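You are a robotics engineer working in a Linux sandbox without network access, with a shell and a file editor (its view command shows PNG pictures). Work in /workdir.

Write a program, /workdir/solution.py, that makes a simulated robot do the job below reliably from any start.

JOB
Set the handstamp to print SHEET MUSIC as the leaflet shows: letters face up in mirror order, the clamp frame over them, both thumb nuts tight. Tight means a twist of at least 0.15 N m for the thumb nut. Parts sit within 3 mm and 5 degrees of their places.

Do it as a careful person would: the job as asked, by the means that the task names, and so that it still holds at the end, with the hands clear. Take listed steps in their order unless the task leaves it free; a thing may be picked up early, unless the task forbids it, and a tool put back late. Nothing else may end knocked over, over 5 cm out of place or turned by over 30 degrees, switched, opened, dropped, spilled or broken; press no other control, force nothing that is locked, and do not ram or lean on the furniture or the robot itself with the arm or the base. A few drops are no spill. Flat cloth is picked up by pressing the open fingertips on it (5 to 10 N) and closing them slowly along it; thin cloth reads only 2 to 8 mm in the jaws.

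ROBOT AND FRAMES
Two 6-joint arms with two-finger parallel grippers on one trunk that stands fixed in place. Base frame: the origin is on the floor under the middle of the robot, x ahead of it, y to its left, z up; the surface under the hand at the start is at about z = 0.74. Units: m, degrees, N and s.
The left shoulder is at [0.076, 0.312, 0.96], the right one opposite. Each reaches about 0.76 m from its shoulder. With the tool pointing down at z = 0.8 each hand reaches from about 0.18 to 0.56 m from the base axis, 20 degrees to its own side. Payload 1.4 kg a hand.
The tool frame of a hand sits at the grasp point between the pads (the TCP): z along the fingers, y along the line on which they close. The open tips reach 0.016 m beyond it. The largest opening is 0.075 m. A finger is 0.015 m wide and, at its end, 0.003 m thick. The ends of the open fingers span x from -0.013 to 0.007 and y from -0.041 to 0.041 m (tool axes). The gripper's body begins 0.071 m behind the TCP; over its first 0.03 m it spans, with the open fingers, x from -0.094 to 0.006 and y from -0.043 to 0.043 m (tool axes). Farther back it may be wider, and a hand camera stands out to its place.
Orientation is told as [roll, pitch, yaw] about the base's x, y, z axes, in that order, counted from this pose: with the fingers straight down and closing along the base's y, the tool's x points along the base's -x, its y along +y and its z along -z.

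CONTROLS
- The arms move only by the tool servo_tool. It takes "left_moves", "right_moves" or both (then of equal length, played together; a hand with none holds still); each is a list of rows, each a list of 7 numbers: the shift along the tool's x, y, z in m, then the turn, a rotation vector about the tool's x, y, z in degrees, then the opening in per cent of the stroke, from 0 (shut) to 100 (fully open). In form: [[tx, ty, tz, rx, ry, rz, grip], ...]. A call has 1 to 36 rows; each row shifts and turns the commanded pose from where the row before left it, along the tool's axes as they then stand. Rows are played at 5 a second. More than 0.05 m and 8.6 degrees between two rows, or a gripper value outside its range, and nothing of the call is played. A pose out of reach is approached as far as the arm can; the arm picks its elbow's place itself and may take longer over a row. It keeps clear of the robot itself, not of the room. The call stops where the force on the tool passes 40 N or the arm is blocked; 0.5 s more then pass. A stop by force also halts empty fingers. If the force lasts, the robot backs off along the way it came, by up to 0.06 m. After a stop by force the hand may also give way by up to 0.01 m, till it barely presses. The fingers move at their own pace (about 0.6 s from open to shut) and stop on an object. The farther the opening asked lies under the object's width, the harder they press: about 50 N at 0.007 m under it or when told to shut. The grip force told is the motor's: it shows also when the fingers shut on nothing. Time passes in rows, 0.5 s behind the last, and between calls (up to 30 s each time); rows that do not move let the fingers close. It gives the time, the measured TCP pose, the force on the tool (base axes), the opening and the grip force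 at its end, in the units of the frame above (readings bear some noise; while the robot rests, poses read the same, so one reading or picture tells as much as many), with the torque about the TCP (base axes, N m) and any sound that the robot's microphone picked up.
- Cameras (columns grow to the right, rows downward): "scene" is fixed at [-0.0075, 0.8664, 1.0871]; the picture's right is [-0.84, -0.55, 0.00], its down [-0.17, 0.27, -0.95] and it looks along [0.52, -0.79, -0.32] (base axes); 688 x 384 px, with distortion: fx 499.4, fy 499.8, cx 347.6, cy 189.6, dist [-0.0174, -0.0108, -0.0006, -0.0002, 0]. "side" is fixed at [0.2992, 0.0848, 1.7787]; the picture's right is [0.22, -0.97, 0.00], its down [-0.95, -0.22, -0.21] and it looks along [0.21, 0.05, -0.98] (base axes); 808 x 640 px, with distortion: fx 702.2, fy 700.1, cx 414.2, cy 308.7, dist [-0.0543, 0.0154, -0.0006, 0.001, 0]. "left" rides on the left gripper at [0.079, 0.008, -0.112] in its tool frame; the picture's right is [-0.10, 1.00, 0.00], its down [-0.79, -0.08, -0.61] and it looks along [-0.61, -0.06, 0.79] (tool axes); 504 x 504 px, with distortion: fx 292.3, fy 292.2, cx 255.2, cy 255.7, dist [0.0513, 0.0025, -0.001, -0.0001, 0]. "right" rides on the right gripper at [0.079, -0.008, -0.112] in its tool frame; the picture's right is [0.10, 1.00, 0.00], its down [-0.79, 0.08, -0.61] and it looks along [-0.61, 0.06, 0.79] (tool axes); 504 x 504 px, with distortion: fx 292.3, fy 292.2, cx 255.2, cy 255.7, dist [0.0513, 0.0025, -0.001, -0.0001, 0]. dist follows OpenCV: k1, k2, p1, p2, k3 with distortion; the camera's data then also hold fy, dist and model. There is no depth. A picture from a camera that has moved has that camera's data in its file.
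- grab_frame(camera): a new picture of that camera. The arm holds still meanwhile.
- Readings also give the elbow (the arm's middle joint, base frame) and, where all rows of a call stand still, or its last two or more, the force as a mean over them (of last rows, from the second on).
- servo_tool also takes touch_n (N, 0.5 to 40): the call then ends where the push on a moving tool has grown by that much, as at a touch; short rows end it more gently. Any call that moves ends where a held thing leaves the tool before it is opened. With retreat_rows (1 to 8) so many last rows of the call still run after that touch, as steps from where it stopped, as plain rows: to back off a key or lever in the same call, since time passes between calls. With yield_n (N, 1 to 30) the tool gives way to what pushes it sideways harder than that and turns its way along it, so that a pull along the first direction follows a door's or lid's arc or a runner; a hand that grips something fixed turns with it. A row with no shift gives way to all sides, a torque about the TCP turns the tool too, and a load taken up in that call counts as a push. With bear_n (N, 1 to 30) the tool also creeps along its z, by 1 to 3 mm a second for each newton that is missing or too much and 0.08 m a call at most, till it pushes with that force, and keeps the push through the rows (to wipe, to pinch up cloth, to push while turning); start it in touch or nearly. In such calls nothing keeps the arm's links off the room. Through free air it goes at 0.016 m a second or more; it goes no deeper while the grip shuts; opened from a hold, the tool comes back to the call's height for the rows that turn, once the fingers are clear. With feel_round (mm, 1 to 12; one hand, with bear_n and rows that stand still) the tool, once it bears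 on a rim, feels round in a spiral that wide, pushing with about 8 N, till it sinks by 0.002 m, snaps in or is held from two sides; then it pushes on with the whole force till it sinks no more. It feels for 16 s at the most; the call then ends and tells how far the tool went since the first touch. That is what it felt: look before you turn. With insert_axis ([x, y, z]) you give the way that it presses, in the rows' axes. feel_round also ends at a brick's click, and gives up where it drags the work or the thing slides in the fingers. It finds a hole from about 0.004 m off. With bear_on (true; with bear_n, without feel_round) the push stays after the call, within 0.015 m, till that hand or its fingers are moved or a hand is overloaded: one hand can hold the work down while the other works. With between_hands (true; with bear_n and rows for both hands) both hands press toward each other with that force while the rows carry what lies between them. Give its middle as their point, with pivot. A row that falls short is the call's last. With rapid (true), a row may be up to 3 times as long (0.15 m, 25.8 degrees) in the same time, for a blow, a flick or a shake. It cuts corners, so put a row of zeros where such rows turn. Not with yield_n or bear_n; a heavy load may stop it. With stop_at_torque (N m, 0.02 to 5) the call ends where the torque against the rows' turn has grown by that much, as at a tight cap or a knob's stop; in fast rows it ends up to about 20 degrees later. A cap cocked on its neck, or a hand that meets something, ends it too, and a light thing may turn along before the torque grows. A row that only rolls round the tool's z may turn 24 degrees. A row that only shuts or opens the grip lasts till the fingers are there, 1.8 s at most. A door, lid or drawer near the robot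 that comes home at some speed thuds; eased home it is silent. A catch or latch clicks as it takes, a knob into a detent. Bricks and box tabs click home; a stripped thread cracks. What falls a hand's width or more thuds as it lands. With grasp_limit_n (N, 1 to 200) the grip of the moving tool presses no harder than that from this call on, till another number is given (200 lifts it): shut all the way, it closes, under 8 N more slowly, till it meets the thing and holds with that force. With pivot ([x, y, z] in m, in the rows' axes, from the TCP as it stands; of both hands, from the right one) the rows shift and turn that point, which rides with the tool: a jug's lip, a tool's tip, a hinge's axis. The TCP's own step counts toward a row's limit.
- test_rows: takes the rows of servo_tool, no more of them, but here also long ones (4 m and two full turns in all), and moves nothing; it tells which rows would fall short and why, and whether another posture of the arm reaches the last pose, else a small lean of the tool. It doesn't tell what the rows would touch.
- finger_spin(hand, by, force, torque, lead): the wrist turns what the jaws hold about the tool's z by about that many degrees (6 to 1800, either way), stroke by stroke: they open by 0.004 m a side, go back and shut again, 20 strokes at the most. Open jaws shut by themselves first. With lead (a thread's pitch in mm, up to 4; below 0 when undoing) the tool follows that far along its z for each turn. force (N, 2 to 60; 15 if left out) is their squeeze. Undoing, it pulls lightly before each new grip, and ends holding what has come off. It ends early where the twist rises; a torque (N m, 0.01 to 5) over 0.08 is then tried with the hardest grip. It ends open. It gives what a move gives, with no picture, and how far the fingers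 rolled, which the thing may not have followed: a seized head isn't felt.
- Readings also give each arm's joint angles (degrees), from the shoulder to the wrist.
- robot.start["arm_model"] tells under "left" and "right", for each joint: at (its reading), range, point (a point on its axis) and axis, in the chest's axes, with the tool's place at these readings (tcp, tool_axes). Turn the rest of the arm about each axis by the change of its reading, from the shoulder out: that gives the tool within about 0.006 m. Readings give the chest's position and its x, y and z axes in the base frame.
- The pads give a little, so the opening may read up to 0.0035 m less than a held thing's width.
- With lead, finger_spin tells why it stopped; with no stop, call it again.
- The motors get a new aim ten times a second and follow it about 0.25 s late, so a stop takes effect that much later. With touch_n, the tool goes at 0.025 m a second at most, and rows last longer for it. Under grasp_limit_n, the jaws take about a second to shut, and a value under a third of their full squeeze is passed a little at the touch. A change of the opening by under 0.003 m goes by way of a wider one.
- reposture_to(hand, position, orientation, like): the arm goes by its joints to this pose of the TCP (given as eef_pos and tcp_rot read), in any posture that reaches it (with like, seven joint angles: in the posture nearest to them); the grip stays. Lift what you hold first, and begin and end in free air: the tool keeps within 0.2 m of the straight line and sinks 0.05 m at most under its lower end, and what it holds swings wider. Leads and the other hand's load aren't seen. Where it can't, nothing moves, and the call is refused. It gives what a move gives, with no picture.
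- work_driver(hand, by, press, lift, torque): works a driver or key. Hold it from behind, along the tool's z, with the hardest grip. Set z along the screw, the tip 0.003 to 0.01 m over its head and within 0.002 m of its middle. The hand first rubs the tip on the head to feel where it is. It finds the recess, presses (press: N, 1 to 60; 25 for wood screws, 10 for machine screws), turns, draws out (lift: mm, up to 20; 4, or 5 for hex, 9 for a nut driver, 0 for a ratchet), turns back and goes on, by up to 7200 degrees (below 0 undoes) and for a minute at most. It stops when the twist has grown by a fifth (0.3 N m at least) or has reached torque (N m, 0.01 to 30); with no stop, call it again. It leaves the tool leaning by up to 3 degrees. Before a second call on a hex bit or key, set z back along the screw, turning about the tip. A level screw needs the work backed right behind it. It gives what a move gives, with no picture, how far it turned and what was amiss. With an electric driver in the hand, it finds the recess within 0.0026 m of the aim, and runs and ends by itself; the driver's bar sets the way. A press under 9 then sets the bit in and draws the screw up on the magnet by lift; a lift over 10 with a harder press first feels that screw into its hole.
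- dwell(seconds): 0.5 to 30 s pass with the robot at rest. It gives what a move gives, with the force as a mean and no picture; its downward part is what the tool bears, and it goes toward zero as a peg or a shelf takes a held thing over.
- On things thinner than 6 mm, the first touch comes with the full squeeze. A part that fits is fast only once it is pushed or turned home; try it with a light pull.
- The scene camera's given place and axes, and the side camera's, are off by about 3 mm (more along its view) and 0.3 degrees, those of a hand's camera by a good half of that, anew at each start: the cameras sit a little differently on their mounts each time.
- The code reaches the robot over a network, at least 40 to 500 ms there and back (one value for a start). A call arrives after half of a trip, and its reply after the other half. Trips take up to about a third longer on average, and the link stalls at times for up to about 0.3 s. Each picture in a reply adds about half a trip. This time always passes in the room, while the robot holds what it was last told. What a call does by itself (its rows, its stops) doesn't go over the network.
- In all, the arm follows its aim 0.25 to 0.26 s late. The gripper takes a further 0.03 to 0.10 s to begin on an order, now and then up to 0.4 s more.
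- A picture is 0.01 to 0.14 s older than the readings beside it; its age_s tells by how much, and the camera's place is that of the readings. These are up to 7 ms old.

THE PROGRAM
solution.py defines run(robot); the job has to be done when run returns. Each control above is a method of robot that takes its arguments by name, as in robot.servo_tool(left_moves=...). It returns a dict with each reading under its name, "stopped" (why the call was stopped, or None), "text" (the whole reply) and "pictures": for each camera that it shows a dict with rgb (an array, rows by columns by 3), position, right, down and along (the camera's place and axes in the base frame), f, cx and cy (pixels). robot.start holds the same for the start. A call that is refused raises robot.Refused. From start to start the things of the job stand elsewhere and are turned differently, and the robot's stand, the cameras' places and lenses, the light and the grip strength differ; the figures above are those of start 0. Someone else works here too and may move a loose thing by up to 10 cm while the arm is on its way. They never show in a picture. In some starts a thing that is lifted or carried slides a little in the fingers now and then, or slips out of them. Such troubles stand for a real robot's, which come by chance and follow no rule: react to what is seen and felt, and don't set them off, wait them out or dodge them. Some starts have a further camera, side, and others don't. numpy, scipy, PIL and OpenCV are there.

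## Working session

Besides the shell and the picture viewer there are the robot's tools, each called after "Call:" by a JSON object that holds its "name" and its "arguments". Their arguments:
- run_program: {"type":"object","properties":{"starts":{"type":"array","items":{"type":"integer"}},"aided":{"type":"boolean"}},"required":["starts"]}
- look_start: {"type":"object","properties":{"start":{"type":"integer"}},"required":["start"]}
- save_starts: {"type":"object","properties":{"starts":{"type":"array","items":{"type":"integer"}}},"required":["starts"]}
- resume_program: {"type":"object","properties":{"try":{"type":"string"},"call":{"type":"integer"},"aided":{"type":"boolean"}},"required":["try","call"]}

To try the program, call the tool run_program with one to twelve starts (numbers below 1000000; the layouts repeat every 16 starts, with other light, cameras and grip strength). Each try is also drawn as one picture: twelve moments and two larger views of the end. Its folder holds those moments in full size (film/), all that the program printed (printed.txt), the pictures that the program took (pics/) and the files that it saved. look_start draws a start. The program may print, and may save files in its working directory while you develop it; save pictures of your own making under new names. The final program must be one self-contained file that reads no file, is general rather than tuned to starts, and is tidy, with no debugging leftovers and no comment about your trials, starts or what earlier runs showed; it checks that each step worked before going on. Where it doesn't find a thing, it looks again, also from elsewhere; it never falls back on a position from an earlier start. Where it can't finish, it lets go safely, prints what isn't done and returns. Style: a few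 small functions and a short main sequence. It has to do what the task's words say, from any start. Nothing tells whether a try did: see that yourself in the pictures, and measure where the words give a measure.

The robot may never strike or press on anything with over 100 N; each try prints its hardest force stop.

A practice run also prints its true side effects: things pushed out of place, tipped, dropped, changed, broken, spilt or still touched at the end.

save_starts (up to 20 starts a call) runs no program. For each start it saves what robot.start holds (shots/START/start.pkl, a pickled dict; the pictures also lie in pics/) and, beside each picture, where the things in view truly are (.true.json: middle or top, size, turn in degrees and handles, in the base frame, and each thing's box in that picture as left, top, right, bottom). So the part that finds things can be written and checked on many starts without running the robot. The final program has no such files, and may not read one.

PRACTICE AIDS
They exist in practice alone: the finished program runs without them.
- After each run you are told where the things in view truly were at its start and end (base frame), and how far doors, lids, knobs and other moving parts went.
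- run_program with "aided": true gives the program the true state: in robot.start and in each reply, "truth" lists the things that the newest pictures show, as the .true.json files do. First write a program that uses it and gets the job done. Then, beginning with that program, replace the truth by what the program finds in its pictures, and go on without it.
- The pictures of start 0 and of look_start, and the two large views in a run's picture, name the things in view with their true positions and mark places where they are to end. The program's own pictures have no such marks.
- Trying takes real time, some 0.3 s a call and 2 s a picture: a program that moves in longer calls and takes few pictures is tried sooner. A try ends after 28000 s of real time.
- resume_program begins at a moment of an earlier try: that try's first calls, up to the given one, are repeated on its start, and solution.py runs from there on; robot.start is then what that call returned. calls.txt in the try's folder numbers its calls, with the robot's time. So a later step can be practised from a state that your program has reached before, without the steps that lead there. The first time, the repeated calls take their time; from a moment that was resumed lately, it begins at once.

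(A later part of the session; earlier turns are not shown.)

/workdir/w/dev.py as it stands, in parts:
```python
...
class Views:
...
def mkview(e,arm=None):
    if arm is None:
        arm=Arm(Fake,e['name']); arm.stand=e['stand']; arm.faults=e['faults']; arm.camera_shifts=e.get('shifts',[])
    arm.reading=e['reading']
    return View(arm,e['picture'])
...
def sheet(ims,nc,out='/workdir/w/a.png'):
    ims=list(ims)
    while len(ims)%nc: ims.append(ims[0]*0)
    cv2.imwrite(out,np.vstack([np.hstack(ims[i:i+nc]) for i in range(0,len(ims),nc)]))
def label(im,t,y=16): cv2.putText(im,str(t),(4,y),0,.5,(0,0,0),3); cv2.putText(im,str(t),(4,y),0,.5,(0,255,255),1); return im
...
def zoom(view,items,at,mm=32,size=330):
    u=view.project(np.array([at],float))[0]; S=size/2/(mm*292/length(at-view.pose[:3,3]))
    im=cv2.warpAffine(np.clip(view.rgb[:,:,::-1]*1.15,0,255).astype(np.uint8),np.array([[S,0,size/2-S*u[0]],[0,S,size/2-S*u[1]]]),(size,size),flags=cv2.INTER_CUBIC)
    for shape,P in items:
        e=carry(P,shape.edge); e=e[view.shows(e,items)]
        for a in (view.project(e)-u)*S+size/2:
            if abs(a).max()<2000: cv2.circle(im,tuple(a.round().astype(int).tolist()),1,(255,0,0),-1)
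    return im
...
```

Call:
{"name": "run_program", "arguments": {"starts": [13,14,15,16,17,18,19,20,21,22,23,24]}}

```text
start 13: the program ran to its end; ended at 1985 s after 841 calls; force stops 0; side effects: none; picture: runs/040_start13/film.png
truly, at the start (base frame, m): letter s block middle [0.589, -0.076, 0.765], turned -139.0 degrees; letter h block middle [0.495, 0.431, 0.765], turned -142.0 degrees; letter e block middle [0.67, -0.167, 0.758], turned 105.0 degrees; letter e block middle [0.363, 0.07, 0.749], turned -8.0 degrees; letter t block middle [0.305, 0.424, 0.758], turned -53.0 degrees; letter m block middle [0.623, 0.253, 0.765], turned 180.0 degrees; letter u block middle [0.332, 0.073, 0.758], turned -27.0 degrees; letter s block middle [0.461, -0.118, 0.765], turned -61.0 degrees; letter i block middle [0.463, 0.369, 0.765], turned 22.0 degrees; letter c block middle [0.547, -0.244, 0.765], turned 69.0 degrees; clamp frame middle [0.587, 0.1, 0.764], turned -90.0 degrees; thumb nut middle [0.338, 0.261, 0.747], turned 1.0 degrees; thumb nut middle [0.643, -0.047, 0.748], turned -80.0 degrees; stamp mount middle [0.485, 0.1, 0.768], turned -90.0 degrees; stamp project board middle [0.515, 0.1, 0.743], turned -90.0 degrees; frame rest middle [0.587, 0.1, 0.754], turned -90.0 degrees
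truly, at the end (base frame, m): letter s block middle [0.46, 0.099, 0.779], turned -90.0 degrees; letter h block middle [0.5, 0.078, 0.779], turned -90.0 degrees; letter e block middle [0.5, 0.099, 0.779], turned -90.0 degrees; letter e block middle [0.5, 0.121, 0.779], turned -90.0 degrees; letter t block middle [0.5, 0.142, 0.779], turned -90.0 degrees; letter m block middle [0.46, 0.056, 0.779], turned -90.0 degrees; letter u block middle [0.46, 0.078, 0.779], turned -90.0 degrees; letter s block middle [0.5, 0.056, 0.779], turned -90.0 degrees; letter i block middle [0.46, 0.121, 0.779], turned 90.0 degrees; letter c block middle [0.46, 0.142, 0.779], turned -90.0 degrees; clamp frame middle [0.48, 0.099, 0.774], turned -90.0 degrees; thumb nut middle [0.481, 0.191, 0.784], turned -37.0 degrees; thumb nut middle [0.48, 0.007, 0.784], turned -114.0 degrees; closet door middle [0.227, -0.716, 1.056], slid to 0.88 (shut 0.0, open 0.88); pink t-shirt middle [0.539, -0.475, 0.775], its own corners (two of the hem, then the upper outer ends) [[0.458, -0.471, 0.742], [0.534, -0.452, 0.741], [0.555, -0.574, 0.741], [0.478, -0.402, 0.743]], the middle of its top edge [0.63, -0.528, 0.742], 17% lying open
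truly, parts that move: closet door slides from 0 (shut) to 880 (open) mm: 880 at the start, 880 to 880 on the way, 880 at the end
c150 v40 822s setting the letter H: the hand did not get down to it
c188 v45 905s setting the letter E: the hand did not get down to it
c434 v82 1689s setting the letter C: the hand did not get down to it

start 14: the program ran to its end; ended at 2367 s after 1127 calls; force stops 1, the hardest at 40 N; side effects: none; picture: runs/040_start14/film.png
truly, at the start (base frame, m): letter s block middle [0.396, -0.066, 0.758], turned 177.0 degrees; letter h block middle [0.486, 0.477, 0.749], turned -160.0 degrees; letter e block middle [0.522, -0.122, 0.765], turned -126.0 degrees; letter e block middle [0.417, -0.016, 0.758], turned -42.0 degrees; letter t block middle [0.721, 0.216, 0.758], turned 146.0 degrees; letter m block middle [0.45, 0.325, 0.765], turned 69.0 degrees; letter u block middle [0.608, -0.057, 0.765], turned 154.0 degrees; letter s block middle [0.629, -0.241, 0.765], turned -108.0 degrees; letter i block middle [0.416, 0.104, 0.758], turned 156.0 degrees; letter c block middle [0.469, -0.222, 0.765], turned -62.0 degrees; clamp frame middle [0.637, 0.1, 0.764], turned -90.0 degrees; thumb nut middle [0.695, 0.379, 0.75], turned -14.0 degrees; thumb nut middle [0.325, -0.055, 0.747], turned -173.0 degrees; stamp mount middle [0.535, 0.1, 0.768], turned -90.0 degrees
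truly, at the end (base frame, m): letter s block middle [0.513, 0.102, 0.779], turned -91.0 degrees; letter h block middle [0.552, 0.08, 0.779], turned 89.0 degrees; letter e block middle [0.553, 0.101, 0.779], turned -91.0 degrees; letter e block middle [0.553, 0.123, 0.779], turned -91.0 degrees; letter t block middle [0.554, 0.144, 0.779], turned -91.0 degrees; letter m block middle [0.512, 0.059, 0.779], turned -91.0 degrees; letter u block middle [0.513, 0.08, 0.779], turned -91.0 degrees; letter s block middle [0.552, 0.058, 0.779], turned -91.0 degrees; letter i block middle [0.513, 0.123, 0.779], turned -91.0 degrees; letter c block middle [0.514, 0.145, 0.779], turned -91.0 degrees; clamp frame middle [0.533, 0.101, 0.774], turned -91.0 degrees; thumb nut middle [0.532, 0.009, 0.784], turned 29.0 degrees; thumb nut middle [0.534, 0.193, 0.784], turned 154.0 degrees; closet door middle [0.277, -0.716, 1.056], slid to 0.88 (shut 0.0, open 0.88); pink t-shirt middle [0.589, -0.475, 0.775], its own corners (two of the hem, then the upper outer ends) [[0.508, -0.471, 0.742], [0.584, -0.452, 0.741], [0.605, -0.574, 0.741], [0.528, -0.402, 0.743]], the middle of its top edge [0.68, -0.528, 0.742], 17% lying open
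truly, parts that move: closet door slides from 0 (shut) to 880 (open) mm: 880 at the start, 880 to 880 on the way, 880 at the end
c170 v45 575s setting the letter S: it did not go into its pocket
c291 v63 888s setting the letter E: the hand did not get down to it
c597 v113 1790s fastening the left nut: the hand did not get down to it
c615 v113 1817s fastening the left nut: the left arm did not get where it was sent
c630 v113 1840s fastening the left nut: the left arm did not get where it was sent
c645 v113 1865s fastening the left nut: the left arm did not get where it was sent
c665 v114 1889s fastening the left nut: the hand did not get down to it
c683 v115 1907s fastening the left nut: the hand did not get down to it
c700 v116 1924s fastening the left nut: the hand did not get down to it
c714 v116 1941s fastening the left nut: the left arm did not get where it was sent
c779 v121 2032s fastening the left nut: the fingers did not get hold of it

start 15: the program ran to its end; ended at 1689 s after 716 calls; force stops 1, the hardest at 40 N; side effects: none; picture: runs/040_start15/film.png
truly, at the start (base frame, m): letter s block middle [0.611, -0.113, 0.765], turned -49.0 degrees; letter h block middle [0.478, 0.446, 0.765], turned 69.0 degrees; letter e block middle [0.673, -0.075, 0.758], turned -116.0 degrees; letter e block middle [0.338, 0.238, 0.758], turned -92.0 degrees; letter t block middle [0.673, 0.123, 0.758], turned -55.0 degrees; letter m block middle [0.349, 0.32, 0.758], turned 132.0 degrees; letter u block middle [0.495, -0.238, 0.765], turned 147.0 degrees; letter s block middle [0.396, 0.025, 0.765], turned 150.0 degrees; letter i block middle [0.341, 0.114, 0.758], turned 82.0 degrees; letter c block middle [0.406, 0.097,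 0.765], turned 166.0 degrees; clamp frame middle [0.587, 0.1, 0.764], turned -90.0 degrees; thumb nut middle [0.365, 0.387, 0.747], turned 68.0 degrees; thumb nut middle [0.286, 0.004, 0.747], turned -112.0 degrees; stamp mount middle [0.485, 0.1, 0.768], turned -90.0 degrees; stamp project board middle [0.515, 0.1, 0.743], turned -90.0 degrees; frame rest middle [0.587, 0.1, 0.754], turned -90.0 degrees
truly, at the end (base frame, m): letter s block middle [0.501, 0.057, 0.779], turned -91.0 degrees; letter h block middle [0.501, 0.078, 0.779], turned 89.0 degrees; letter e block middle [0.501, 0.1, 0.779], turned -91.0 degrees; letter e block middle [0.502, 0.121, 0.779], turned -91.0 degrees; letter t block middle [0.502, 0.142, 0.779], turned -91.0 degrees; letter m block middle [0.461, 0.057, 0.779], turned -91.0 degrees; letter u block middle [0.462, 0.079, 0.779], turned -91.0 degrees; letter s block middle [0.462, 0.1, 0.779], turned -91.0 degrees; letter i block middle [0.462, 0.122, 0.779], turned -91.0 degrees; letter c block middle [0.462, 0.143, 0.779], turned -91.0 degrees; clamp frame middle [0.482, 0.1, 0.774], turned -90.0 degrees; thumb nut middle [0.483, 0.192, 0.784], turned 29.0 degrees; thumb nut middle [0.481, 0.008, 0.784], turned -150.0 degrees; closet door middle [0.227, -0.716, 1.056], slid to 0.88 (shut 0.0, open 0.88); pink t-shirt middle [0.539, -0.475, 0.775], its own corners (two of the hem, then the upper outer ends) [[0.458, -0.471, 0.742], [0.534, -0.452, 0.741], [0.555, -0.574, 0.741], [0.478, -0.402, 0.743]], the middle of its top edge [0.63, -0.528, 0.742], 17% lying open
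truly, parts that move: closet door slides from 0 (shut) to 880 (open) mm: 880 at the start, 880 to 880 on the way, 880 at the end

start 16: the program ran to its end; ended at 1912 s after 838 calls; force stops 0; side effects: none; picture: runs/040_start16/film.png
truly, at the start (base frame, m): letter s block middle [0.512, -0.151, 0.765], turned 113.0 degrees; letter h block middle [0.585, 0.402, 0.765], turned 119.0 degrees; letter e block middle [0.575, -0.025, 0.765], turned 79.0 degrees; letter e block middle [0.519, 0.431, 0.765], turned -180.0 degrees; letter t block middle [0.31, 0.15, 0.758], turned 62.0 degrees; letter m block middle [0.348, 0.508, 0.749], turned 7.0 degrees; letter u block middle [0.552, -0.196, 0.765], turned 3.0 degrees; letter s block middle [0.353, 0.251, 0.758], turned 176.0 degrees; letter i block middle [0.346, 0.425, 0.751], turned 83.0 degrees; letter c block middle [0.523, -0.113, 0.765], turned 100.0 degrees; clamp frame middle [0.587, 0.15, 0.764], turned -90.0 degrees; thumb nut middle [0.354, 0.047, 0.747], turned -29.0 degrees; thumb nut middle [0.623, 0.004, 0.754], turned 38.0 degrees; stamp mount middle [0.485, 0.15, 0.768], turned -90.0 degrees; stamp project board middle [0.515, 0.15, 0.743], turned -90.0 degrees
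truly, at the end (base frame, m): letter s block middle [0.502, 0.107, 0.779], turned 90.0 degrees; letter h block middle [0.502, 0.129, 0.779], turned 90.0 degrees; letter e block middle [0.502, 0.172, 0.779], turned -90.0 degrees; letter e block middle [0.502, 0.15, 0.779], turned -90.0 degrees; letter t block middle [0.502, 0.193, 0.779], turned -90.0 degrees; letter m block middle [0.463, 0.108, 0.779], turned -90.0 degrees; letter u block middle [0.463, 0.129, 0.779], turned -90.0 degrees; letter s block middle [0.463, 0.151, 0.779], turned -90.0 degrees; letter i block middle [0.463, 0.172, 0.779], turned 90.0 degrees; letter c block middle [0.463, 0.193, 0.779], turned -90.0 degrees; clamp frame middle [0.483, 0.15, 0.774], turned -90.0 degrees; thumb nut middle [0.483, 0.242, 0.784], turned -67.0 degrees; thumb nut middle [0.482, 0.058, 0.784], turned -1.0 degrees; closet door middle [0.227, -0.666, 1.056], slid to 0.88 (shut 0.0, open 0.88); pink t-shirt middle [0.539, -0.425, 0.775], its own corners (two of the hem, then the upper outer ends) [[0.458, -0.42, 0.742], [0.534, -0.402, 0.741], [0.555, -0.523, 0.741], [0.478, -0.352, 0.743]], the middle of its top edge [0.631, -0.478, 0.742], 17% lying open
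truly, parts that move: closet door slides from 0 (shut) to 880 (open) mm: 880 at the start, 880 to 880 on the way, 880 at the end
c681 v124 2178s fastening the right nut: the fingers did not get hold of it

start 17: the program ran to its end; ended at 1842 s after 853 calls; force stops 0; side effects: none; picture: runs/040_start17/film.png
truly, at the start (base frame, m): letter s block middle [0.342, 0.037, 0.758], turned 118.0 degrees; letter h block middle [0.524, 0.247, 0.765], turned -23.0 degrees; letter e block middle [0.378, -0.035, 0.758], turned 10.0 degrees; letter e block middle [0.707, -0.005, 0.758], turned 106.0 degrees; letter t block middle [0.623, 0.335, 0.765], turned 88.0 degrees; letter m block middle [0.396, 0.277, 0.758], turned -44.0 degrees; letter u block middle [0.574, -0.258, 0.765], turned 118.0 degrees; letter s block middle [0.648, -0.316, 0.765], turned -177.0 degrees; letter i block middle [0.371, 0.194, 0.758], turned 88.0 degrees; letter c block middle [0.501, -0.146, 0.765], turned -35.0 degrees; clamp frame middle [0.637, 0.0, 0.764], turned -90.0 degrees; thumb nut middle [0.517, 0.366, 0.751], turned -169.0 degrees; thumb nut middle [0.507, -0.355, 0.754], turned 75.0 degrees; stamp mount middle [0.535, 0.0, 0.768], turned -90.0 degrees; stamp project board middle [0.565, 0.0, 0.743], turned -90.0 degrees; frame rest middle [0.637, 0.0, 0.754], turned -90.0 degrees
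truly, at the end (base frame, m): letter s block middle [0.554, -0.045, 0.779], turned 90.0 degrees; letter h block middle [0.554, -0.024, 0.779], turned -90.0 degrees; letter e block middle [0.554, 0.019, 0.779], turned -90.0 degrees; letter e block middle [0.554, -0.002, 0.779], turned -90.0 degrees; letter t block middle [0.554, 0.04, 0.779], turned -90.0 degrees; letter m block middle [0.514, -0.046, 0.779], turned -90.0 degrees; letter u block middle [0.514, -0.024, 0.779], turned -90.0 degrees; letter s block middle [0.514, -0.002, 0.779], turned -90.0 degrees; letter i block middle [0.514, 0.019, 0.779], turned 90.0 degrees; letter c block middle [0.514, 0.041, 0.779], turned -90.0 degrees; clamp frame middle [0.534, -0.003, 0.774], turned -90.0 degrees; thumb nut middle [0.534, 0.09, 0.784], turned 150.0 degrees; thumb nut middle [0.533, -0.094, 0.784], turned 43.0 degrees; closet door middle [0.277, -0.816, 1.056], slid to 0.88 (shut 0.0, open 0.88)
truly, parts that move: closet door slides from 0 (shut) to 880 (open) mm: 880 at the start, 880 to 880 on the way, 880 at the end
c154 v43 812s setting the letter S: it did not go into its pocket
c507 v99 1861s fastening the left nut: it lies otherwise than it did

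start 18: the program ran to its end; ended at 2174 s after 1020 calls; force stops 1, the hardest at 40 N; side effects: none; picture: runs/040_start18/film.png
truly, at the start (base frame, m): letter s block middle [0.582, -0.159, 0.765], turned 156.0 degrees; letter h block middle [0.415, 0.326, 0.765], turned 65.0 degrees; letter e block middle [0.409, -0.203, 0.765], turned 135.0 degrees; letter e block middle [0.373, 0.084, 0.758], turned 72.0 degrees; letter t block middle [0.287, 0.144, 0.758], turned -145.0 degrees; letter m block middle [0.69, 0.269, 0.749], turned 144.0 degrees; letter u block middle [0.472, -0.177, 0.765], turned 75.0 degrees; letter s block middle [0.518, -0.231, 0.765], turned 91.0 degrees; letter i block middle [0.483, 0.363, 0.765], turned -107.0 degrees; letter c block middle [0.606, -0.247, 0.765], turned -76.0 degrees; clamp frame middle [0.587, 0.05, 0.764], turned -90.0 degrees; thumb nut middle [0.537, 0.398, 0.754], turned -104.0 degrees; thumb nut middle [0.575, -0.101, 0.754], turned -136.0 degrees; stamp mount middle [0.485, 0.05, 0.768], turned -90.0 degrees; stamp project board middle [0.515, 0.05, 0.743], turned -90.0 degrees; frame rest middle [0.587, 0.05, 0.754], turned -90.0 degrees
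truly, at the end (base frame, m): letter s block middle [0.464, 0.048, 0.779], turned -90.0 degrees; letter h block middle [0.503, 0.026, 0.779], turned 89.0 degrees; letter e block middle [0.503, 0.048, 0.779], turned -91.0 degrees; letter e block middle [0.504, 0.069, 0.779], turned -91.0 degrees; letter t block middle [0.504, 0.09, 0.779], turned -91.0 degrees; letter m block middle [0.463, 0.005, 0.779], turned -90.0 degrees; letter u block middle [0.463, 0.026, 0.779], turned -90.0 degrees; letter s block middle [0.503, 0.005, 0.779], turned 89.0 degrees; letter i block middle [0.464, 0.069, 0.779], turned -91.0 degrees; letter c block middle [0.464, 0.09, 0.779], turned -91.0 degrees; clamp frame middle [0.483, 0.047, 0.774], turned -91.0 degrees; thumb nut middle [0.482, -0.044, 0.784], turned -153.0 degrees; thumb nut middle [0.485, 0.14, 0.784], turned -175.0 degrees; closet door middle [0.227, -0.766, 1.056], slid to 0.88 (shut 0.0, open 0.88); pink t-shirt middle [0.539, -0.525, 0.775], its own corners (two of the hem, then the upper outer ends) [[0.458, -0.521, 0.742], [0.534, -0.502, 0.741], [0.555, -0.624, 0.741], [0.478, -0.452, 0.743]], the middle of its top edge [0.63, -0.578, 0.742], 17% lying open
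truly, parts that move: closet door slides from 0 (shut) to 880 (open) mm: 880 at the start, 880 to 880 on the way, 880 at the end
c354 v73 1047s setting the letter M: it did not go into its pocket
c681 v124 1907s fastening the left nut: it did not go onto its stud
c709 v127 1950s fastening the left nut: the fingers did not get hold of it

start 19: the program ran to its end; ended at 1553 s after 741 calls; force stops 0; side effects: none; picture: runs/040_start19/film.png
truly, at the start (base frame, m): letter s block middle [0.535, -0.057, 0.765], turned -102.0 degrees; letter h block middle [0.452, 0.444, 0.765], turned 63.0 degrees; letter e block middle [0.628, -0.095, 0.765], turned 25.0 degrees; letter e block middle [0.28, 0.245, 0.758], turned 156.0 degrees; letter t block middle [0.432, 0.382, 0.765], turned 172.0 degrees; letter m block middle [0.409, 0.182, 0.765], turned 59.0 degrees; letter u block middle [0.521, -0.259, 0.765], turned -176.0 degrees; letter s block middle [0.574, -0.231, 0.765], turned -141.0 degrees; letter i block middle [0.343, 0.361, 0.758], turned 161.0 degrees; letter c block middle [0.385, 0.064, 0.758], turned -177.0 degrees; clamp frame middle [0.587, 0.1, 0.764], turned -90.0 degrees; thumb nut middle [0.562, 0.241, 0.754], turned 115.0 degrees; thumb nut middle [0.235, -0.203, 0.747], turned -84.0 degrees; stamp mount middle [0.485, 0.1, 0.768], turned -90.0 degrees; stamp project board middle [0.515, 0.1, 0.743], turned -90.0 degrees; frame rest middle [0.587, 0.1, 0.754], turned -90.0 degrees
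truly, at the end (base frame, m): letter s block middle [0.462, 0.1, 0.779], turned -91.0 degrees; letter h block middle [0.502, 0.078, 0.779], turned 90.0 degrees; letter e block middle [0.502, 0.099, 0.779], turned -91.0 degrees; letter e block middle [0.502, 0.121, 0.779], turned -91.0 degrees; letter t block middle [0.502, 0.142, 0.779], turned -91.0 degrees; letter m block middle [0.461, 0.057, 0.779], turned -90.0 degrees; letter u block middle [0.462, 0.078, 0.779], turned -90.0 degrees; letter s block middle [0.501, 0.056, 0.779], turned -90.0 degrees; letter i block middle [0.462, 0.121, 0.779], turned -90.0 degrees; letter c block middle [0.463, 0.142, 0.779], turned -91.0 degrees; clamp frame middle [0.482, 0.099, 0.774], turned -91.0 degrees; thumb nut middle [0.483, 0.191, 0.784], turned 78.0 degrees; thumb nut middle [0.481, 0.007, 0.784], turned -122.0 degrees; closet door middle [0.227, -0.716, 1.056], slid to 0.88 (shut 0.0, open 0.88); pink t-shirt middle [0.539, -0.475, 0.775], its own corners (two of the hem, then the upper outer ends) [[0.458, -0.471, 0.742], [0.534, -0.452, 0.741], [0.555, -0.574, 0.741], [0.478, -0.402, 0.743]], the middle of its top edge [0.63, -0.528, 0.742], 17% lying open
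truly, parts that move: closet door slides from 0 (shut) to 880 (open) mm: 880 at the start, 880 to 880 on the way, 880 at the end

start 20: the program ran to its end; ended at 1771 s after 812 calls; force stops 0; side effects: none; picture: runs/040_start20/film.png
truly, at the start (base frame, m): letter s block middle [0.401, 0.038, 0.758], turned 23.0 degrees; letter h block middle [0.456, 0.359, 0.765], turned -54.0 degrees; letter e block middle [0.451, -0.147, 0.765], turned 89.0 degrees; letter e block middle [0.404, 0.325, 0.758], turned -9.0 degrees; letter t block middle [0.667, 0.466, 0.765], turned -23.0 degrees; letter m block middle [0.476, 0.55, 0.765], turned -69.0 degrees; letter u block middle [0.386, 0.217, 0.758], turned -83.0 degrees; letter s block middle [0.504, -0.206, 0.758], turned -153.0 degrees; letter i block middle [0.459, 0.188, 0.765], turned -170.0 degrees; letter c block middle [0.642, -0.016, 0.765], turned 75.0 degrees; clamp frame middle [0.637, 0.2, 0.764], turned -90.0 degrees; thumb nut middle [0.436, 0.486, 0.75], turned 90.0 degrees; thumb nut middle [0.696, 0.019, 0.748], turned -42.0 degrees; closet door middle [0.277, -0.616, 1.056], slid to 0.88 (shut 0.0, open 0.88); stamp mount middle [0.535, 0.2, 0.768], turned -90.0 degrees; pink t-shirt middle [0.589, -0.375, 0.775], its own corners (two of the hem, then the upper outer ends) [[0.508, -0.371, 0.742], [0.584, -0.352, 0.741], [0.605, -0.474, 0.741], [0.528, -0.302, 0.743]], the middle of its top edge [0.681, -0.428, 0.742], 17% lying open
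truly, at the end (base frame, m): letter s block middle [0.512, 0.199, 0.779], turned 90.0 degrees; letter h block middle [0.552, 0.177, 0.779], turned 90.0 degrees; letter e block middle [0.552, 0.199, 0.779], turned -90.0 degrees; letter e block middle [0.552, 0.22, 0.779], turned -90.0 degrees; letter t block middle [0.552, 0.242, 0.779], turned -90.0 degrees; letter m block middle [0.512, 0.156, 0.779], turned -90.0 degrees; letter u block middle [0.512, 0.177, 0.779], turned -90.0 degrees; letter s block middle [0.552, 0.156, 0.779], turned -90.0 degrees; letter i block middle [0.512, 0.221, 0.779], turned -90.0 degrees; letter c block middle [0.513, 0.242, 0.779], turned -90.0 degrees; clamp frame middle [0.533, 0.199, 0.774], turned -90.0 degrees; thumb nut middle [0.532, 0.291, 0.784], turned 46.0 degrees; thumb nut middle [0.532, 0.107, 0.784], turned -78.0 degrees; closet door middle [0.277, -0.616, 1.056], slid to 0.88 (shut 0.0, open 0.88)
truly, parts that move: closet door slides from 0 (shut) to 880 (open) mm: 880 at the start, 880 to 880 on the way, 880 at the end

start 21: the program ran to its end; ended at 1739 s after 776 calls; force stops 0; side effects: none; picture: runs/040_start21/film.png
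truly, at the start (base frame, m): letter s block middle [0.406, -0.359, 0.765], turned 116.0 degrees; letter h block middle [0.306, 0.209, 0.758], turned 162.0 degrees; letter e block middle [0.584, -0.273, 0.765], turned 57.0 degrees; letter e block middle [0.372, -0.083, 0.758], turned -146.0 degrees; letter t block middle [0.61, 0.299, 0.765], turned -25.0 degrees; letter m block middle [0.671, 0.064, 0.758], turned 30.0 degrees; letter u block middle [0.44, -0.216, 0.765], turned -13.0 degrees; letter s block middle [0.341, 0.058, 0.758], turned -79.0 degrees; letter i block middle [0.421, 0.271, 0.765], turned 164.0 degrees; letter c block middle [0.461, -0.353, 0.765], turned 62.0 degrees; clamp frame middle [0.587, 0.0, 0.764], turned -90.0 degrees; thumb nut middle [0.564, 0.222, 0.754], turned -52.0 degrees; thumb nut middle [0.399, 0.039, 0.754], turned 45.0 degrees; pink t-shirt middle [0.539, -0.575, 0.775], its own corners (two of the hem, then the upper outer ends) [[0.458, -0.571, 0.742], [0.534, -0.552, 0.741], [0.555, -0.674, 0.741], [0.478, -0.502, 0.743]], the middle of its top edge [0.63, -0.628, 0.742], 17% lying open
truly, at the end (base frame, m): letter s block middle [0.501, -0.044, 0.779], turned 89.0 degrees; letter h block middle [0.502, -0.023, 0.779], turned 89.0 degrees; letter e block middle [0.502, -0.001, 0.779], turned -91.0 degrees; letter e block middle [0.502, 0.021, 0.779], turned -91.0 degrees; letter t block middle [0.503, 0.042, 0.779], turned -91.0 degrees; letter m block middle [0.461, -0.044, 0.779], turned -90.0 degrees; letter u block middle [0.462, -0.022, 0.779], turned -91.0 degrees; letter s block middle [0.462, -0.001, 0.779], turned -91.0 degrees; letter i block middle [0.462, 0.021, 0.779], turned 89.0 degrees;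 letter c block middle [0.463, 0.042, 0.779], turned -90.0 degrees; clamp frame middle [0.482, 0.0, 0.774], turned -91.0 degrees; thumb nut middle [0.481, -0.093, 0.784], turned -86.0 degrees; thumb nut middle [0.483, 0.091, 0.784], turned 10.0 degrees; closet door middle [0.227, -0.816, 1.056], slid to 0.88 (shut 0.0, open 0.88); pink t-shirt middle [0.539, -0.575, 0.775], its own corners (two of the hem, then the upper outer ends) [[0.458, -0.571, 0.742], [0.534, -0.552, 0.741], [0.555, -0.674, 0.741], [0.478, -0.502, 0.743]], the middle of its top edge [0.63, -0.628, 0.742], 17% lying open
truly, parts that move: closet door slides from 0 (shut) to 880 (open) mm: 880 at the start, 880 to 880 on the way, 880 at the end
c472 v94 1807s fastening the left nut: it lies otherwise than it did

start 22: the program ran to its end; ended at 2988 s after 1580 calls; force stops 0; side effects: none; picture: runs/040_start22/film.png
truly, at the start (base frame, m): letter s block middle [0.466, 0.037, 0.765], turned -5.0 degrees; letter h block middle [0.563, 0.348, 0.765], turned 55.0 degrees; letter e block middle [0.447, -0.17, 0.765], turned 80.0 degrees; letter e block middle [0.521, 0.283, 0.765], turned 76.0 degrees; letter t block middle [0.616, 0.502, 0.749], turned -48.0 degrees; letter m block middle [0.711, 0.316, 0.758], turned -95.0 degrees; letter u block middle [0.577, -0.218, 0.765], turned 14.0 degrees; letter s block middle [0.484, -0.29, 0.749], turned -173.0 degrees; letter i block middle [0.683, 0.359, 0.765], turned 27.0 degrees; letter c block middle [0.403, 0.134, 0.751], turned -100.0 degrees; clamp frame middle [0.637, 0.1, 0.764], turned -90.0 degrees; thumb nut middle [0.59, 0.256, 0.754], turned 85.0 degrees; thumb nut middle [0.725, 0.128,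 0.747], turned 103.0 degrees; stamp mount middle [0.535, 0.1, 0.768], turned -90.0 degrees; stamp project board middle [0.565, 0.1, 0.743], turned -90.0 degrees; frame rest middle [0.637, 0.1, 0.754], turned -90.0 degrees
truly, at the end (base frame, m): letter s block middle [0.56, 0.05, 0.778], turned 92.0 degrees; letter h block middle [0.559, 0.071, 0.778], turned 92.0 degrees; letter e block middle [0.559, 0.093, 0.778], turned -88.0 degrees; letter e block middle [0.558, 0.114, 0.778], turned -88.0 degrees; letter t block middle [0.558, 0.136, 0.778], turned -88.0 degrees; letter m block middle [0.515, 0.049, 0.779], turned -89.0 degrees; letter u block middle [0.515, 0.07, 0.779], turned -89.0 degrees; letter s block middle [0.514, 0.092, 0.779], turned -89.0 degrees; letter i block middle [0.514, 0.113, 0.779], turned -89.0 degrees; letter c block middle [0.513, 0.135, 0.779], turned -88.0 degrees; clamp frame middle [0.623, 0.101, 0.764], turned -83.0 degrees; thumb nut middle [0.591, 0.255, 0.754], turned 86.0 degrees; thumb nut middle [0.725, 0.128, 0.747], turned 103.0 degrees; closet door middle [0.277, -0.716, 1.056], slid to 0.88 (shut 0.0, open 0.88); pink t-shirt middle [0.589, -0.475, 0.775], its own corners (two of the hem, then the upper outer ends) [[0.508, -0.47, 0.742], [0.584, -0.452, 0.741], [0.605, -0.573, 0.741], [0.528, -0.402, 0.743]], the middle of its top edge [0.681, -0.528, 0.742], 17% lying open
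truly, parts that move: closet door slides from 0 (shut) to 880 (open) mm: 880 at the start, 880 to 880 on the way, 880 at the end
c169 v44 839s setting the letter E: it lies otherwise than it did
c246 v56 1049s setting the letter T: the fingers did not get hold of it
c271 v59 1128s setting the letter T: it does not lie where it did
c322 v67 1260s setting the letter M: the hand did not get down to it
c367 v74 1454s setting the letter M: it did not go into its pocket
c705 v132 2369s putting the frame on: it did not go over the blocks
c782 v140 2548s putting the frame on: it did not go over the blocks
c857 v148 2741s putting the frame on: it did not go over the blocks
c937 v156 2925s putting the frame on: it did not go over the blocks
c1009 v164 3111s putting the frame on: it did not go over the blocks
c1033 v167 3152s putting the frame on: the hand did not get down to it
c1097 v174 3308s putting the frame on: it did not go over the blocks
c1173 v182 3470s putting the frame on: it did not go over the blocks
c1253 v190 3615s putting the frame on: it did not go over the blocks
c1330 v198 3826s putting the frame on: it did not go over the blocks
c1411 v206 4018s putting the frame on: it did not go over the blocks
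c1492 v214 4196s putting the frame on: it did not go over the blocks
c1568 v222 4373s putting the frame on: it did not go over the blocks
c1568 v222 4373s Stopped: putting the frame on does not succeed. Not done: putting the frame on, fastening the left nut, fastening the right nut.

start 23: the program ran to its end; ended at 1716 s after 771 calls; force stops 0; side effects: none; picture: runs/040_start23/film.png
truly, at the start (base frame, m): letter s block middle [0.364, -0.066, 0.758], turned 151.0 degrees; letter h block middle [0.587, 0.389, 0.765], turned 174.0 degrees; letter e block middle [0.625, -0.051, 0.765], turned 15.0 degrees; letter e block middle [0.392, 0.538, 0.758], turned 136.0 degrees; letter t block middle [0.508, 0.316, 0.765], turned 145.0 degrees; letter m block middle [0.328, 0.451, 0.758], turned -23.0 degrees; letter u block middle [0.486, -0.018, 0.765], turned 20.0 degrees; letter s block middle [0.607, -0.14, 0.765], turned -145.0 degrees; letter i block middle [0.684, 0.389, 0.749], turned -158.0 degrees; letter c block middle [0.315, 0.151, 0.758], turned -51.0 degrees; clamp frame middle [0.587, 0.15, 0.764], turned -90.0 degrees; thumb nut middle [0.617, 0.306, 0.754], turned 169.0 degrees; thumb nut middle [0.413, 0.184, 0.754], turned -25.0 degrees; stamp mount middle [0.485, 0.15, 0.768], turned -90.0 degrees; stamp project board middle [0.515, 0.15, 0.743], turned -90.0 degrees; frame rest middle [0.587, 0.15, 0.754], turned -90.0 degrees
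truly, at the end (base frame, m): letter s block middle [0.462, 0.15, 0.779], turned -91.0 degrees; letter h block middle [0.502, 0.128, 0.779], turned -91.0 degrees; letter e block middle [0.502, 0.149, 0.779], turned -91.0 degrees; letter e block middle [0.503, 0.17, 0.779], turned -91.0 degrees; letter t block middle [0.503, 0.192, 0.779], turned -91.0 degrees; letter m block middle [0.462, 0.107, 0.779], turned -91.0 degrees; letter u block middle [0.462, 0.128, 0.779], turned -91.0 degrees; letter s block middle [0.501, 0.106, 0.779], turned -91.0 degrees; letter i block middle [0.463, 0.171, 0.779], turned 89.0 degrees; letter c block middle [0.463, 0.192, 0.779], turned -91.0 degrees; clamp frame middle [0.483, 0.15, 0.774], turned -91.0 degrees; thumb nut middle [0.481, 0.057, 0.784], turned 133.0 degrees; thumb nut middle [0.484, 0.241, 0.784], turned -62.0 degrees; closet door middle [0.227, -0.666, 1.056], slid to 0.88 (shut 0.0, open 0.88); pink t-shirt middle [0.539, -0.425, 0.775], its own corners (two of the hem, then the upper outer ends) [[0.458, -0.421, 0.742], [0.534, -0.402, 0.741], [0.555, -0.524, 0.741], [0.478, -0.352, 0.743]], the middle of its top edge [0.63, -0.478, 0.742], 17% lying open
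truly, parts that move: closet door slides from 0 (shut) to 880 (open) mm: 880 at the start, 880 to 880 on the way, 880 at the end
c152 v41 409s setting the letter H: it does not lie well in the fingers

start 24: the program ran to its end; ended at 1056 s after 514 calls; force stops 0; side effects: none; picture: runs/040_start24/film.png
truly, at the start (base frame, m): letter s block middle [0.517, -0.336, 0.749], turned -78.0 degrees; letter h block middle [0.495, 0.198, 0.765], turned 58.0 degrees; letter e block middle [0.71, -0.009, 0.758], turned -56.0 degrees; letter e block middle [0.472, 0.297, 0.765], turned 32.0 degrees; letter t block middle [0.659, 0.345, 0.765], turned 7.0 degrees; letter m block middle [0.584, 0.403, 0.765], turned 60.0 degrees; letter u block middle [0.712, 0.076, 0.758], turned 133.0 degrees; letter s block middle [0.384, 0.129, 0.758], turned 20.0 degrees; letter i block middle [0.605, 0.267, 0.765], turned 174.0 degrees; letter c block middle [0.449, -0.221, 0.765], turned 11.0 degrees; clamp frame middle [0.637, 0.05, 0.764], turned -90.0 degrees; thumb nut middle [0.439, 0.239, 0.751], turned 113.0 degrees; thumb nut middle [0.554, -0.307, 0.754], turned -4.0 degrees; stamp mount middle [0.535, 0.05, 0.768], turned -90.0 degrees
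truly, at the end (base frame, m): letter s block middle [0.517, -0.336, 0.749], turned -78.0 degrees; letter h block middle [0.549, 0.029, 0.779], turned -88.0 degrees; letter e block middle [0.549, 0.05, 0.779], turned -88.0 degrees; letter e block middle [0.548, 0.072, 0.779], turned -88.0 degrees; letter t block middle [0.548, 0.093, 0.779], turned -88.0 degrees; letter m block middle [0.518, 0.006, 0.779], turned -88.0 degrees; letter u block middle [0.733, 0.056, 0.749], turned -47.0 degrees; letter s block middle [0.55, 0.007, 0.779], turned 92.0 degrees; letter i block middle [0.605, 0.267, 0.765], turned 174.0 degrees; letter c block middle [0.449, -0.221, 0.765], turned 11.0 degrees; clamp frame middle [0.624, 0.059, 0.764], turned -104.0 degrees; thumb nut middle [0.438, 0.239, 0.751], turned 117.0 degrees; thumb nut middle [0.554, -0.307, 0.754], turned -4.0 degrees; closet door middle [0.277, -0.766, 1.056], slid to 0.88 (shut 0.0, open 0.88); pink t-shirt middle [0.589, -0.525, 0.775], its own corners (two of the hem, then the upper outer ends) [[0.508, -0.521, 0.742], [0.584, -0.502, 0.741], [0.605, -0.624, 0.741], [0.528, -0.452, 0.743]], the middle of its top edge [0.68, -0.578, 0.742], 17% lying open
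truly, parts that move: closet door slides from 0 (shut) to 880 (open) mm: 880 at the start, 880 to 880 on the way, 880 at the end
c269 v58 697s setting the letter M: it does not lie well in the fingers
c321 v66 875s setting the letter U: there is no place to put it
c347 v69 946s setting the letter U: there is no place to put it
c371 v73 1037s setting the letter U: the hand did not get down to it
c385 v74 1102s setting the letter U: the hand did not get down to it
c399 v75 1159s setting the letter U: the hand did not get down to it
c414 v76 1210s setting the letter U: the hand did not get down to it
c429 v77 1260s setting the letter U: the hand did not get down to it
c441 v78 1298s setting the letter U: the hand did not get down to it
c454 v79 1337s setting the letter U: the hand did not get down to it
c467 v80 1377s setting the letter U: the hand did not get down to it
c480 v81 1420s setting the letter U: the hand did not get down to it
c495 v82 1461s setting the letter U: the hand did not get down to it
c508 v83 1509s setting the letter U: the hand did not get down to it
c508 v83 1509s Stopped: setting the letter U does not succeed. Not done: setting the letter U, setting the letter S, setting the letter I, setting the letter C, proofreading, putting the frame on, fastening the left nut, fastening the right nut.
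```

```bash
cd /workdir; grep -h HEIGHT runs/040_*/log.txt | awk '{printf "%s %s; ", $5, substr($6,1,5)}'; echo; sed -n '/step6/,$p' runs/040_start24/log.txt | cut -c1-170 | head -70
```

```text
frame 26.59; nut 40.11; nut 39.29; frame 26.56; nut 39.87; nut 40.00; frame 26.94; nut 40.17; nut 38.92; frame 26.62; nut 40.09; nut 39.48; frame 26.96; nut 40.68; nut 39.24; frame 27.17; nut 39.26; nut 38.86; frame 26.78; nut 39.51; nut 39.31; frame 26.54; nut 39.90; nut 39.74; frame 26.98; nut 40.20; nut 39.03; frame 27.15; nut 40.19; nut 39.40; 
== step6 call 307 t 616.5 cpu 33
setting the letter U | f[102   0] U[177  25] I[ 69 219] n[-99 191] C[ -86 -273] n[  19 -362] b[ -19 -388]
c307 v64 833s take left BLOCK U [177.  25.  11.] up1.00 sl55c sk8 
c321 v66 875s   held [   8.5    8.8 -138.2  172.3   22.8   85.2] mount [ 0.1 -0.8 -0.4  1. ] - op 17.0
c321 v66 875s setting the letter U: there is no place to put it
c321 v66 875s set_down [179.  28.  12.] up1.00 sl59c sk-1 
c331 v67 911s take left BLOCK U [183.  25.  12.] up1.00 sl55c sk8 
c347 v69 946s   held [   4.4   12.7 -135.6  176.3   14.6   83.3] mount [ 0.2 -0.6 -0.3  0.7] - op 17.1
c347 v69 946s setting the letter U: there is no place to put it
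c347 v69 946s set_down [183.  22.  12.] up1.00 sl61c sk1 
c360 v71 988s   weak mount 0.49 [-0.2 -0.2  0.  -1.8 -3.2  2.2]
c363 v72 1000s   weak mount 0.48 [ 0.1 -0.1 -0.1 -1.2 -1.8 -0.1]
c363 v72 1007s fetch BLOCK None [199.   6.   2.] up0.00 
c363 v72 1009s take left BLOCK None [199.   6.   2.] up0.00 sl56c sk19 
c371 v73 1037s setting the letter U: the hand did not get down to it
c376 v73 1056s fetch BLOCK None [200.   6.   1.] up0.01 
c376 v73 1060s take left BLOCK None [200.   6.   1.] up0.01 sl57c sk-20 
c385 v74 1102s setting the letter U: the hand did not get down to it
c390 v74 1127s fetch BLOCK None [202.   9.   2.] up0.02 
c390 v74 1129s take left BLOCK None [202.   9.   2.] up0.02 sl57c sk21 
c399 v75 1159s setting the letter U: the hand did not get down to it
c404 v75 1177s fetch BLOCK None [201.   5.   1.] up0.02 
c404 v75 1178s take left BLOCK None [201.   5.   1.] up0.02 sl57c sk21 
c414 v76 1210s setting the letter U: the hand did not get down to it
c419 v76 1228s fetch BLOCK None [201.   5.   2.] up0.02 
c419 v76 1229s take left BLOCK None [201.   5.   2.] up0.02 sl57c sk20 
c429 v77 1260s setting the letter U: the hand did not get down to it
c433 v77 1281s fetch BLOCK None [200.   5.   2.] up0.04 
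c433 v77 1283s take left BLOCK None [200.   5.   2.] up0.04 sl57c sk19 
c441 v78 1298s setting the letter U: the hand did not get down to it
c445 v78 1317s fetch BLOCK None [200.   5.   2.] up0.04 
c445 v78 1320s take left BLOCK None [200.   5.   2.] up0.04 sl57c sk20 
c454 v79 1337s setting the letter U: the hand did not get down to it
c458 v79 1357s fetch BLOCK None [201.   5.   2.] up0.04 
c458 v79 1359s take left BLOCK None [201.   5.   2.] up0.04 sl57c sk20 
c467 v80 1377s setting the letter U: the hand did not get down to it
c471 v80 1401s fetch BLOCK None [200.   5.   2.] up0.04 
c471 v80 1403s take left BLOCK None [200.   5.   2.] up0.04 sl57c sk20 
c480 v81 1420s setting the letter U: the hand did not get down to it
c486 v81 1440s fetch BLOCK None [201.   5.   2.] up0.05 
c486 v81 1442s take left BLOCK None [201.   5.   2.] up0.05 sl57c sk21 
c495 v82 1461s setting the letter U: the hand did not get down to it
c499 v82 1485s fetch BLOCK None [201.   5.   2.] up0.05 
c499 v82 1487s take left BLOCK None [201.   5.   2.] up0.05 sl57c sk21 
c508 v83 1509s setting the letter U: the hand did not get down to it
c508 v83 1509s Stopped: setting the letter U does not succeed. Not done: setting the letter U, setting the letter S, setting the letter I, setting the letter C, proofread
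== end call 514 t 1055.8 cpu 148
```

```bash
cd /workdir; sed -n '/step10/,$p' runs/040_start22/log.txt | cut -c1-150 | head -64
```

```text
== step10 call 635 t 1268.9 cpu 135
proofreading | f[102   0] n[ 57 158] n[191  27]
== step11 call 638 t 1274.1 cpu 137
putting the frame on | f[102   0] n[ 57 158] n[191  27]
c641 v125 2201s take left FRAME None [103.   1.  17.] up1.00 sl16b sk-16 
c653 v127 2225s   held [  1.  -13.8  -0.8  83.8   4.3  70.9] mount [ 0.5 -1.6 -3.7  0. ] - op 27.8
c653 v127 2225s seat_frame sl2b sk-2 
c658 v128 2232s   held [-0.2 -0.3  0.1  0.9  2.  63.7] mount [ 0.5 -1.8 -2.7  0. ] - op 27.8
c659 v128 2235s   sink (0, 0, 29) [-0.4 -0.9 29.1]
c660 v128 2237s   sink (0, 0, 22) [ 0.2 -0.9 23.7]
c661 v128 2239s   sink (0, 0, 13) [ 0.5 -1.6 18.5]
c662 v128 2247s   sink (4, 0, 12) [ 1.8 -0.  17.9]
c663 v128 2258s   sink (7, 0, 12) [ 1.1  0.1 14.1]
c664 v128 2264s   sink (0, 0, 8) [0.6 0.2 9.6]
c665 v128 2269s   sink (0, 0, 1) [ 0.7 -0.5  8.3]
c667 v129 2276s   held [ 2.4  0.9 -0.4 -0.1  1.3 37.9] mount [ 0.5 -1.1 -2.2  0. ] - op 27.8
c673 v130 2287s   held [-2.1  0.2  0.4 -0.   1.4 63.4] mount [ 0.5 -1.1 -1.5  0. ] - op 27.8
c674 v130 2290s   sink (0, 0, 29) [ 0.1 -1.3 29.1]
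c675 v130 2292s   sink (0, 0, 22) [ 3.9 -1.8 25.5]
c676 v130 2294s   sink (0, 0, 13) [ 6.4 -2.8 24.9]
c677 v130 2299s   sink (4, 0, 12) [10.1 -2.6 24.6]
c678 v130 2305s   sink (7, 0, 12) [12.8 -3.7 24.1]
c679 v130 2308s   sink (0, 0, 8) [12.2 -4.2 23.9]
c686 v131 2317s   held [ 0.1  0.1 -0.   0.1  1.7 61.2] mount [ 0.5 -1.8 -3.2  0. ] - op 27.8
c687 v131 2320s   sink (0, 0, 29) [ 1.  -0.2 28. ]
c688 v131 2322s   sink (0, 0, 22) [ 5.6 -1.3 25.4]
c689 v131 2324s   sink (0, 0, 13) [ 9.5 -2.7 24.1]
c690 v131 2329s   sink (4, 0, 12) [13.2 -1.7 24.3]
c691 v131 2335s   sink (7, 0, 12) [12.5 -2.7 23.5]
c692 v131 2338s   sink (0, 0, 8) [13.2 -3.7 22.5]
c698 v132 2346s   held [-2.1 -0.4 -0.6  1.1  1.3 61.4] mount [ 0.5 -1.6 -2.2  0. ] - op 27.8
c699 v132 2348s   sink (0, 0, 29) [ 2.2  0.3 28.2]
c700 v132 2351s   sink (0, 0, 22) [ 6.4 -1.  25.3]
c701 v132 2353s   sink (0, 0, 13) [10.2 -2.8 22.4]
c702 v132 2359s   sink (4, 0, 12) [13.3 -1.5 21. ]
c703 v132 2365s   sink (7, 0, 12) [12.9 -2.3 21.3]
c704 v132 2367s   sink (0, 0, 8) [13.  -2.8 20.3]
c705 v132 2369s putting the frame on: it did not go over the blocks
c705 v132 2369s set_down [102.  -1.  16.] up1.00 sl4c sk-4 
c718 v133 2389s   weak mount 0.33 [ 0.4 -0.5  0.1  0.8 -2.2  0.4]
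c721 v134 2398s   weak mount 0.42 [ 0.1 -0.2  0.6 -0.7 -1.   1.2]
c721 v134 2399s take left FRAME None [83. -3. 17.] up1.00 sl24c sk8 
c724 v135 2407s   weak mount 0.42 [-0.1 -0.   0.3 -1.9 -2.9  1.1]
c734 v136 2421s   held [-0.1 -0.6  4.3 75.7 -0.6 72.7] mount [ 0.4 -2.3 -5.2  0. ] - op 27.3
c734 v136 2421s seat_frame sl23c sk7 
c739 v137 2427s   held [ 0.1  0.  -0.3  0.9  3.2 64.5] mount [ 0.4 -1.8 -3.2  0. ] - op 27.3
c740 v137 2429s   sink (0, 0, 29) [ 2.3  0.1 29.3]
c741 v137 2431s   sink (0, 0, 22) [ 3.5 -1.2 26.6]
c742 v137 2433s   sink (0, 0, 13) [ 4.1 -1.9 25.6]
c743 v137 2438s   sink (4, 0, 12) [ 5.6 -1.9 26.3]
c744 v137 2444s   sink (7, 0, 12) [ 7.8 -2.7 27.1]
c745 v137 2446s   sink (0, 0, 8) [ 7.7 -3.2 26.7]
c751 v138 2454s   held [-0.1 -0.2 -0.2  0.6  1.2 60.9] mount [ 0.4 -1.8 -2.7  0. ] - op 27.3
c752 v138 2455s   sink (0, 0, 29) [ 0.6 -0.7 29.8]
c753 v138 2457s   sink (0, 0, 22) [ 1.1 -1.4 23.8]
c754 v138 2461s   sink (0, 0, 13) [ 2.9 -1.9 18.4]
c755 v138 2467s   sink (4, 0, 12) [ 3.7 -1.8 18.4]
c756 v138 2477s   sink (7, 0, 12) [ 4.  -2.5 18.7]
c757 v138 2480s   sink (0, 0, 8) [ 3.9 -2.7 17.8]
c763 v139 2488s   held [ 0.1 -0.3 -0.4  1.8  0.5 63.8] mount [ 0.4 -2.  -2.9  0. ] - op 27.3
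c764 v139 2489s   sink (0, 0, 29) [ 1.8 -1.4 29.9]
c765 v139 2491s   sink (0, 0, 22) [ 1.3 -1.6 23.4]
c766 v139 2494s   sink (0, 0, 13) [ 2.6 -2.3 18.9]
c767 v139 2501s   sink (4, 0, 12) [ 3.7 -1.5 18.4]
```

View /workdir/runs/040_start22/film.png

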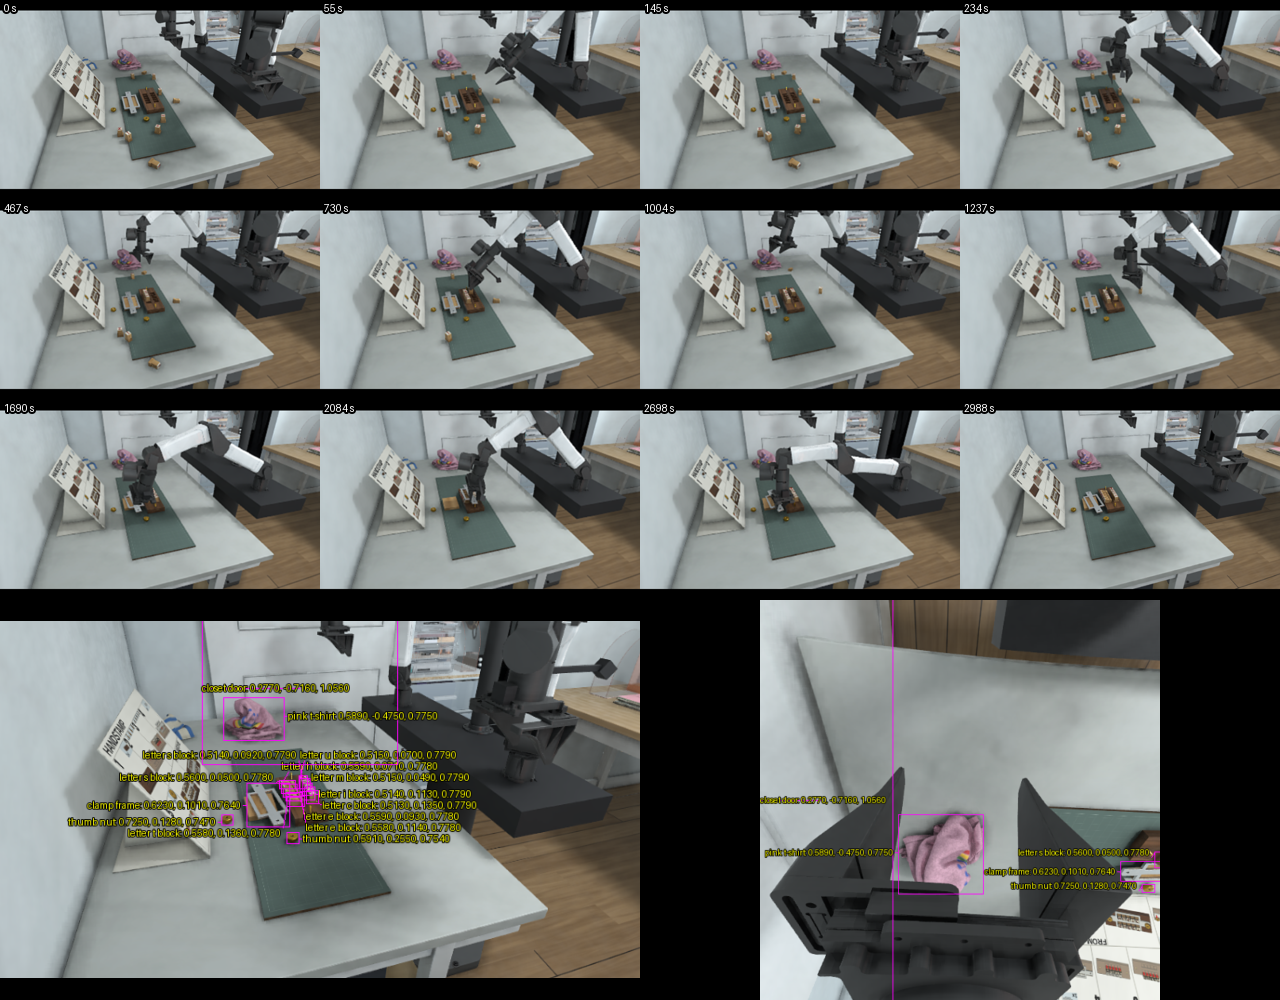

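```bash
cd /workdir/w; cat > t60.py <<'EOF'
import sys
from dev import *
run=sys.argv[1]; V=Views(run); ims=[]
at=eval(sys.argv[3]) if len(sys.argv)>3 else (0,0,30); mm=float(sys.argv[4]) if len(sys.argv)>4 else 70
for k in eval(sys.argv[2]):
    e=V[k]; v=mkview(e); im=zoom(v,[],np.array(at,float),mm,int(sys.argv[5]) if len(sys.argv)>5 else 420); ims.append(label(im,f"{k} c{e['call']}"))
sheet(ims,int(sys.argv[6]) if len(sys.argv)>6 else 3)
EOF
OMP_NUM_THREADS=1 python3 t60.py 040_start22 "[122,123,124,128,129,130,133,136,221]"
```

```text
(no output)
```

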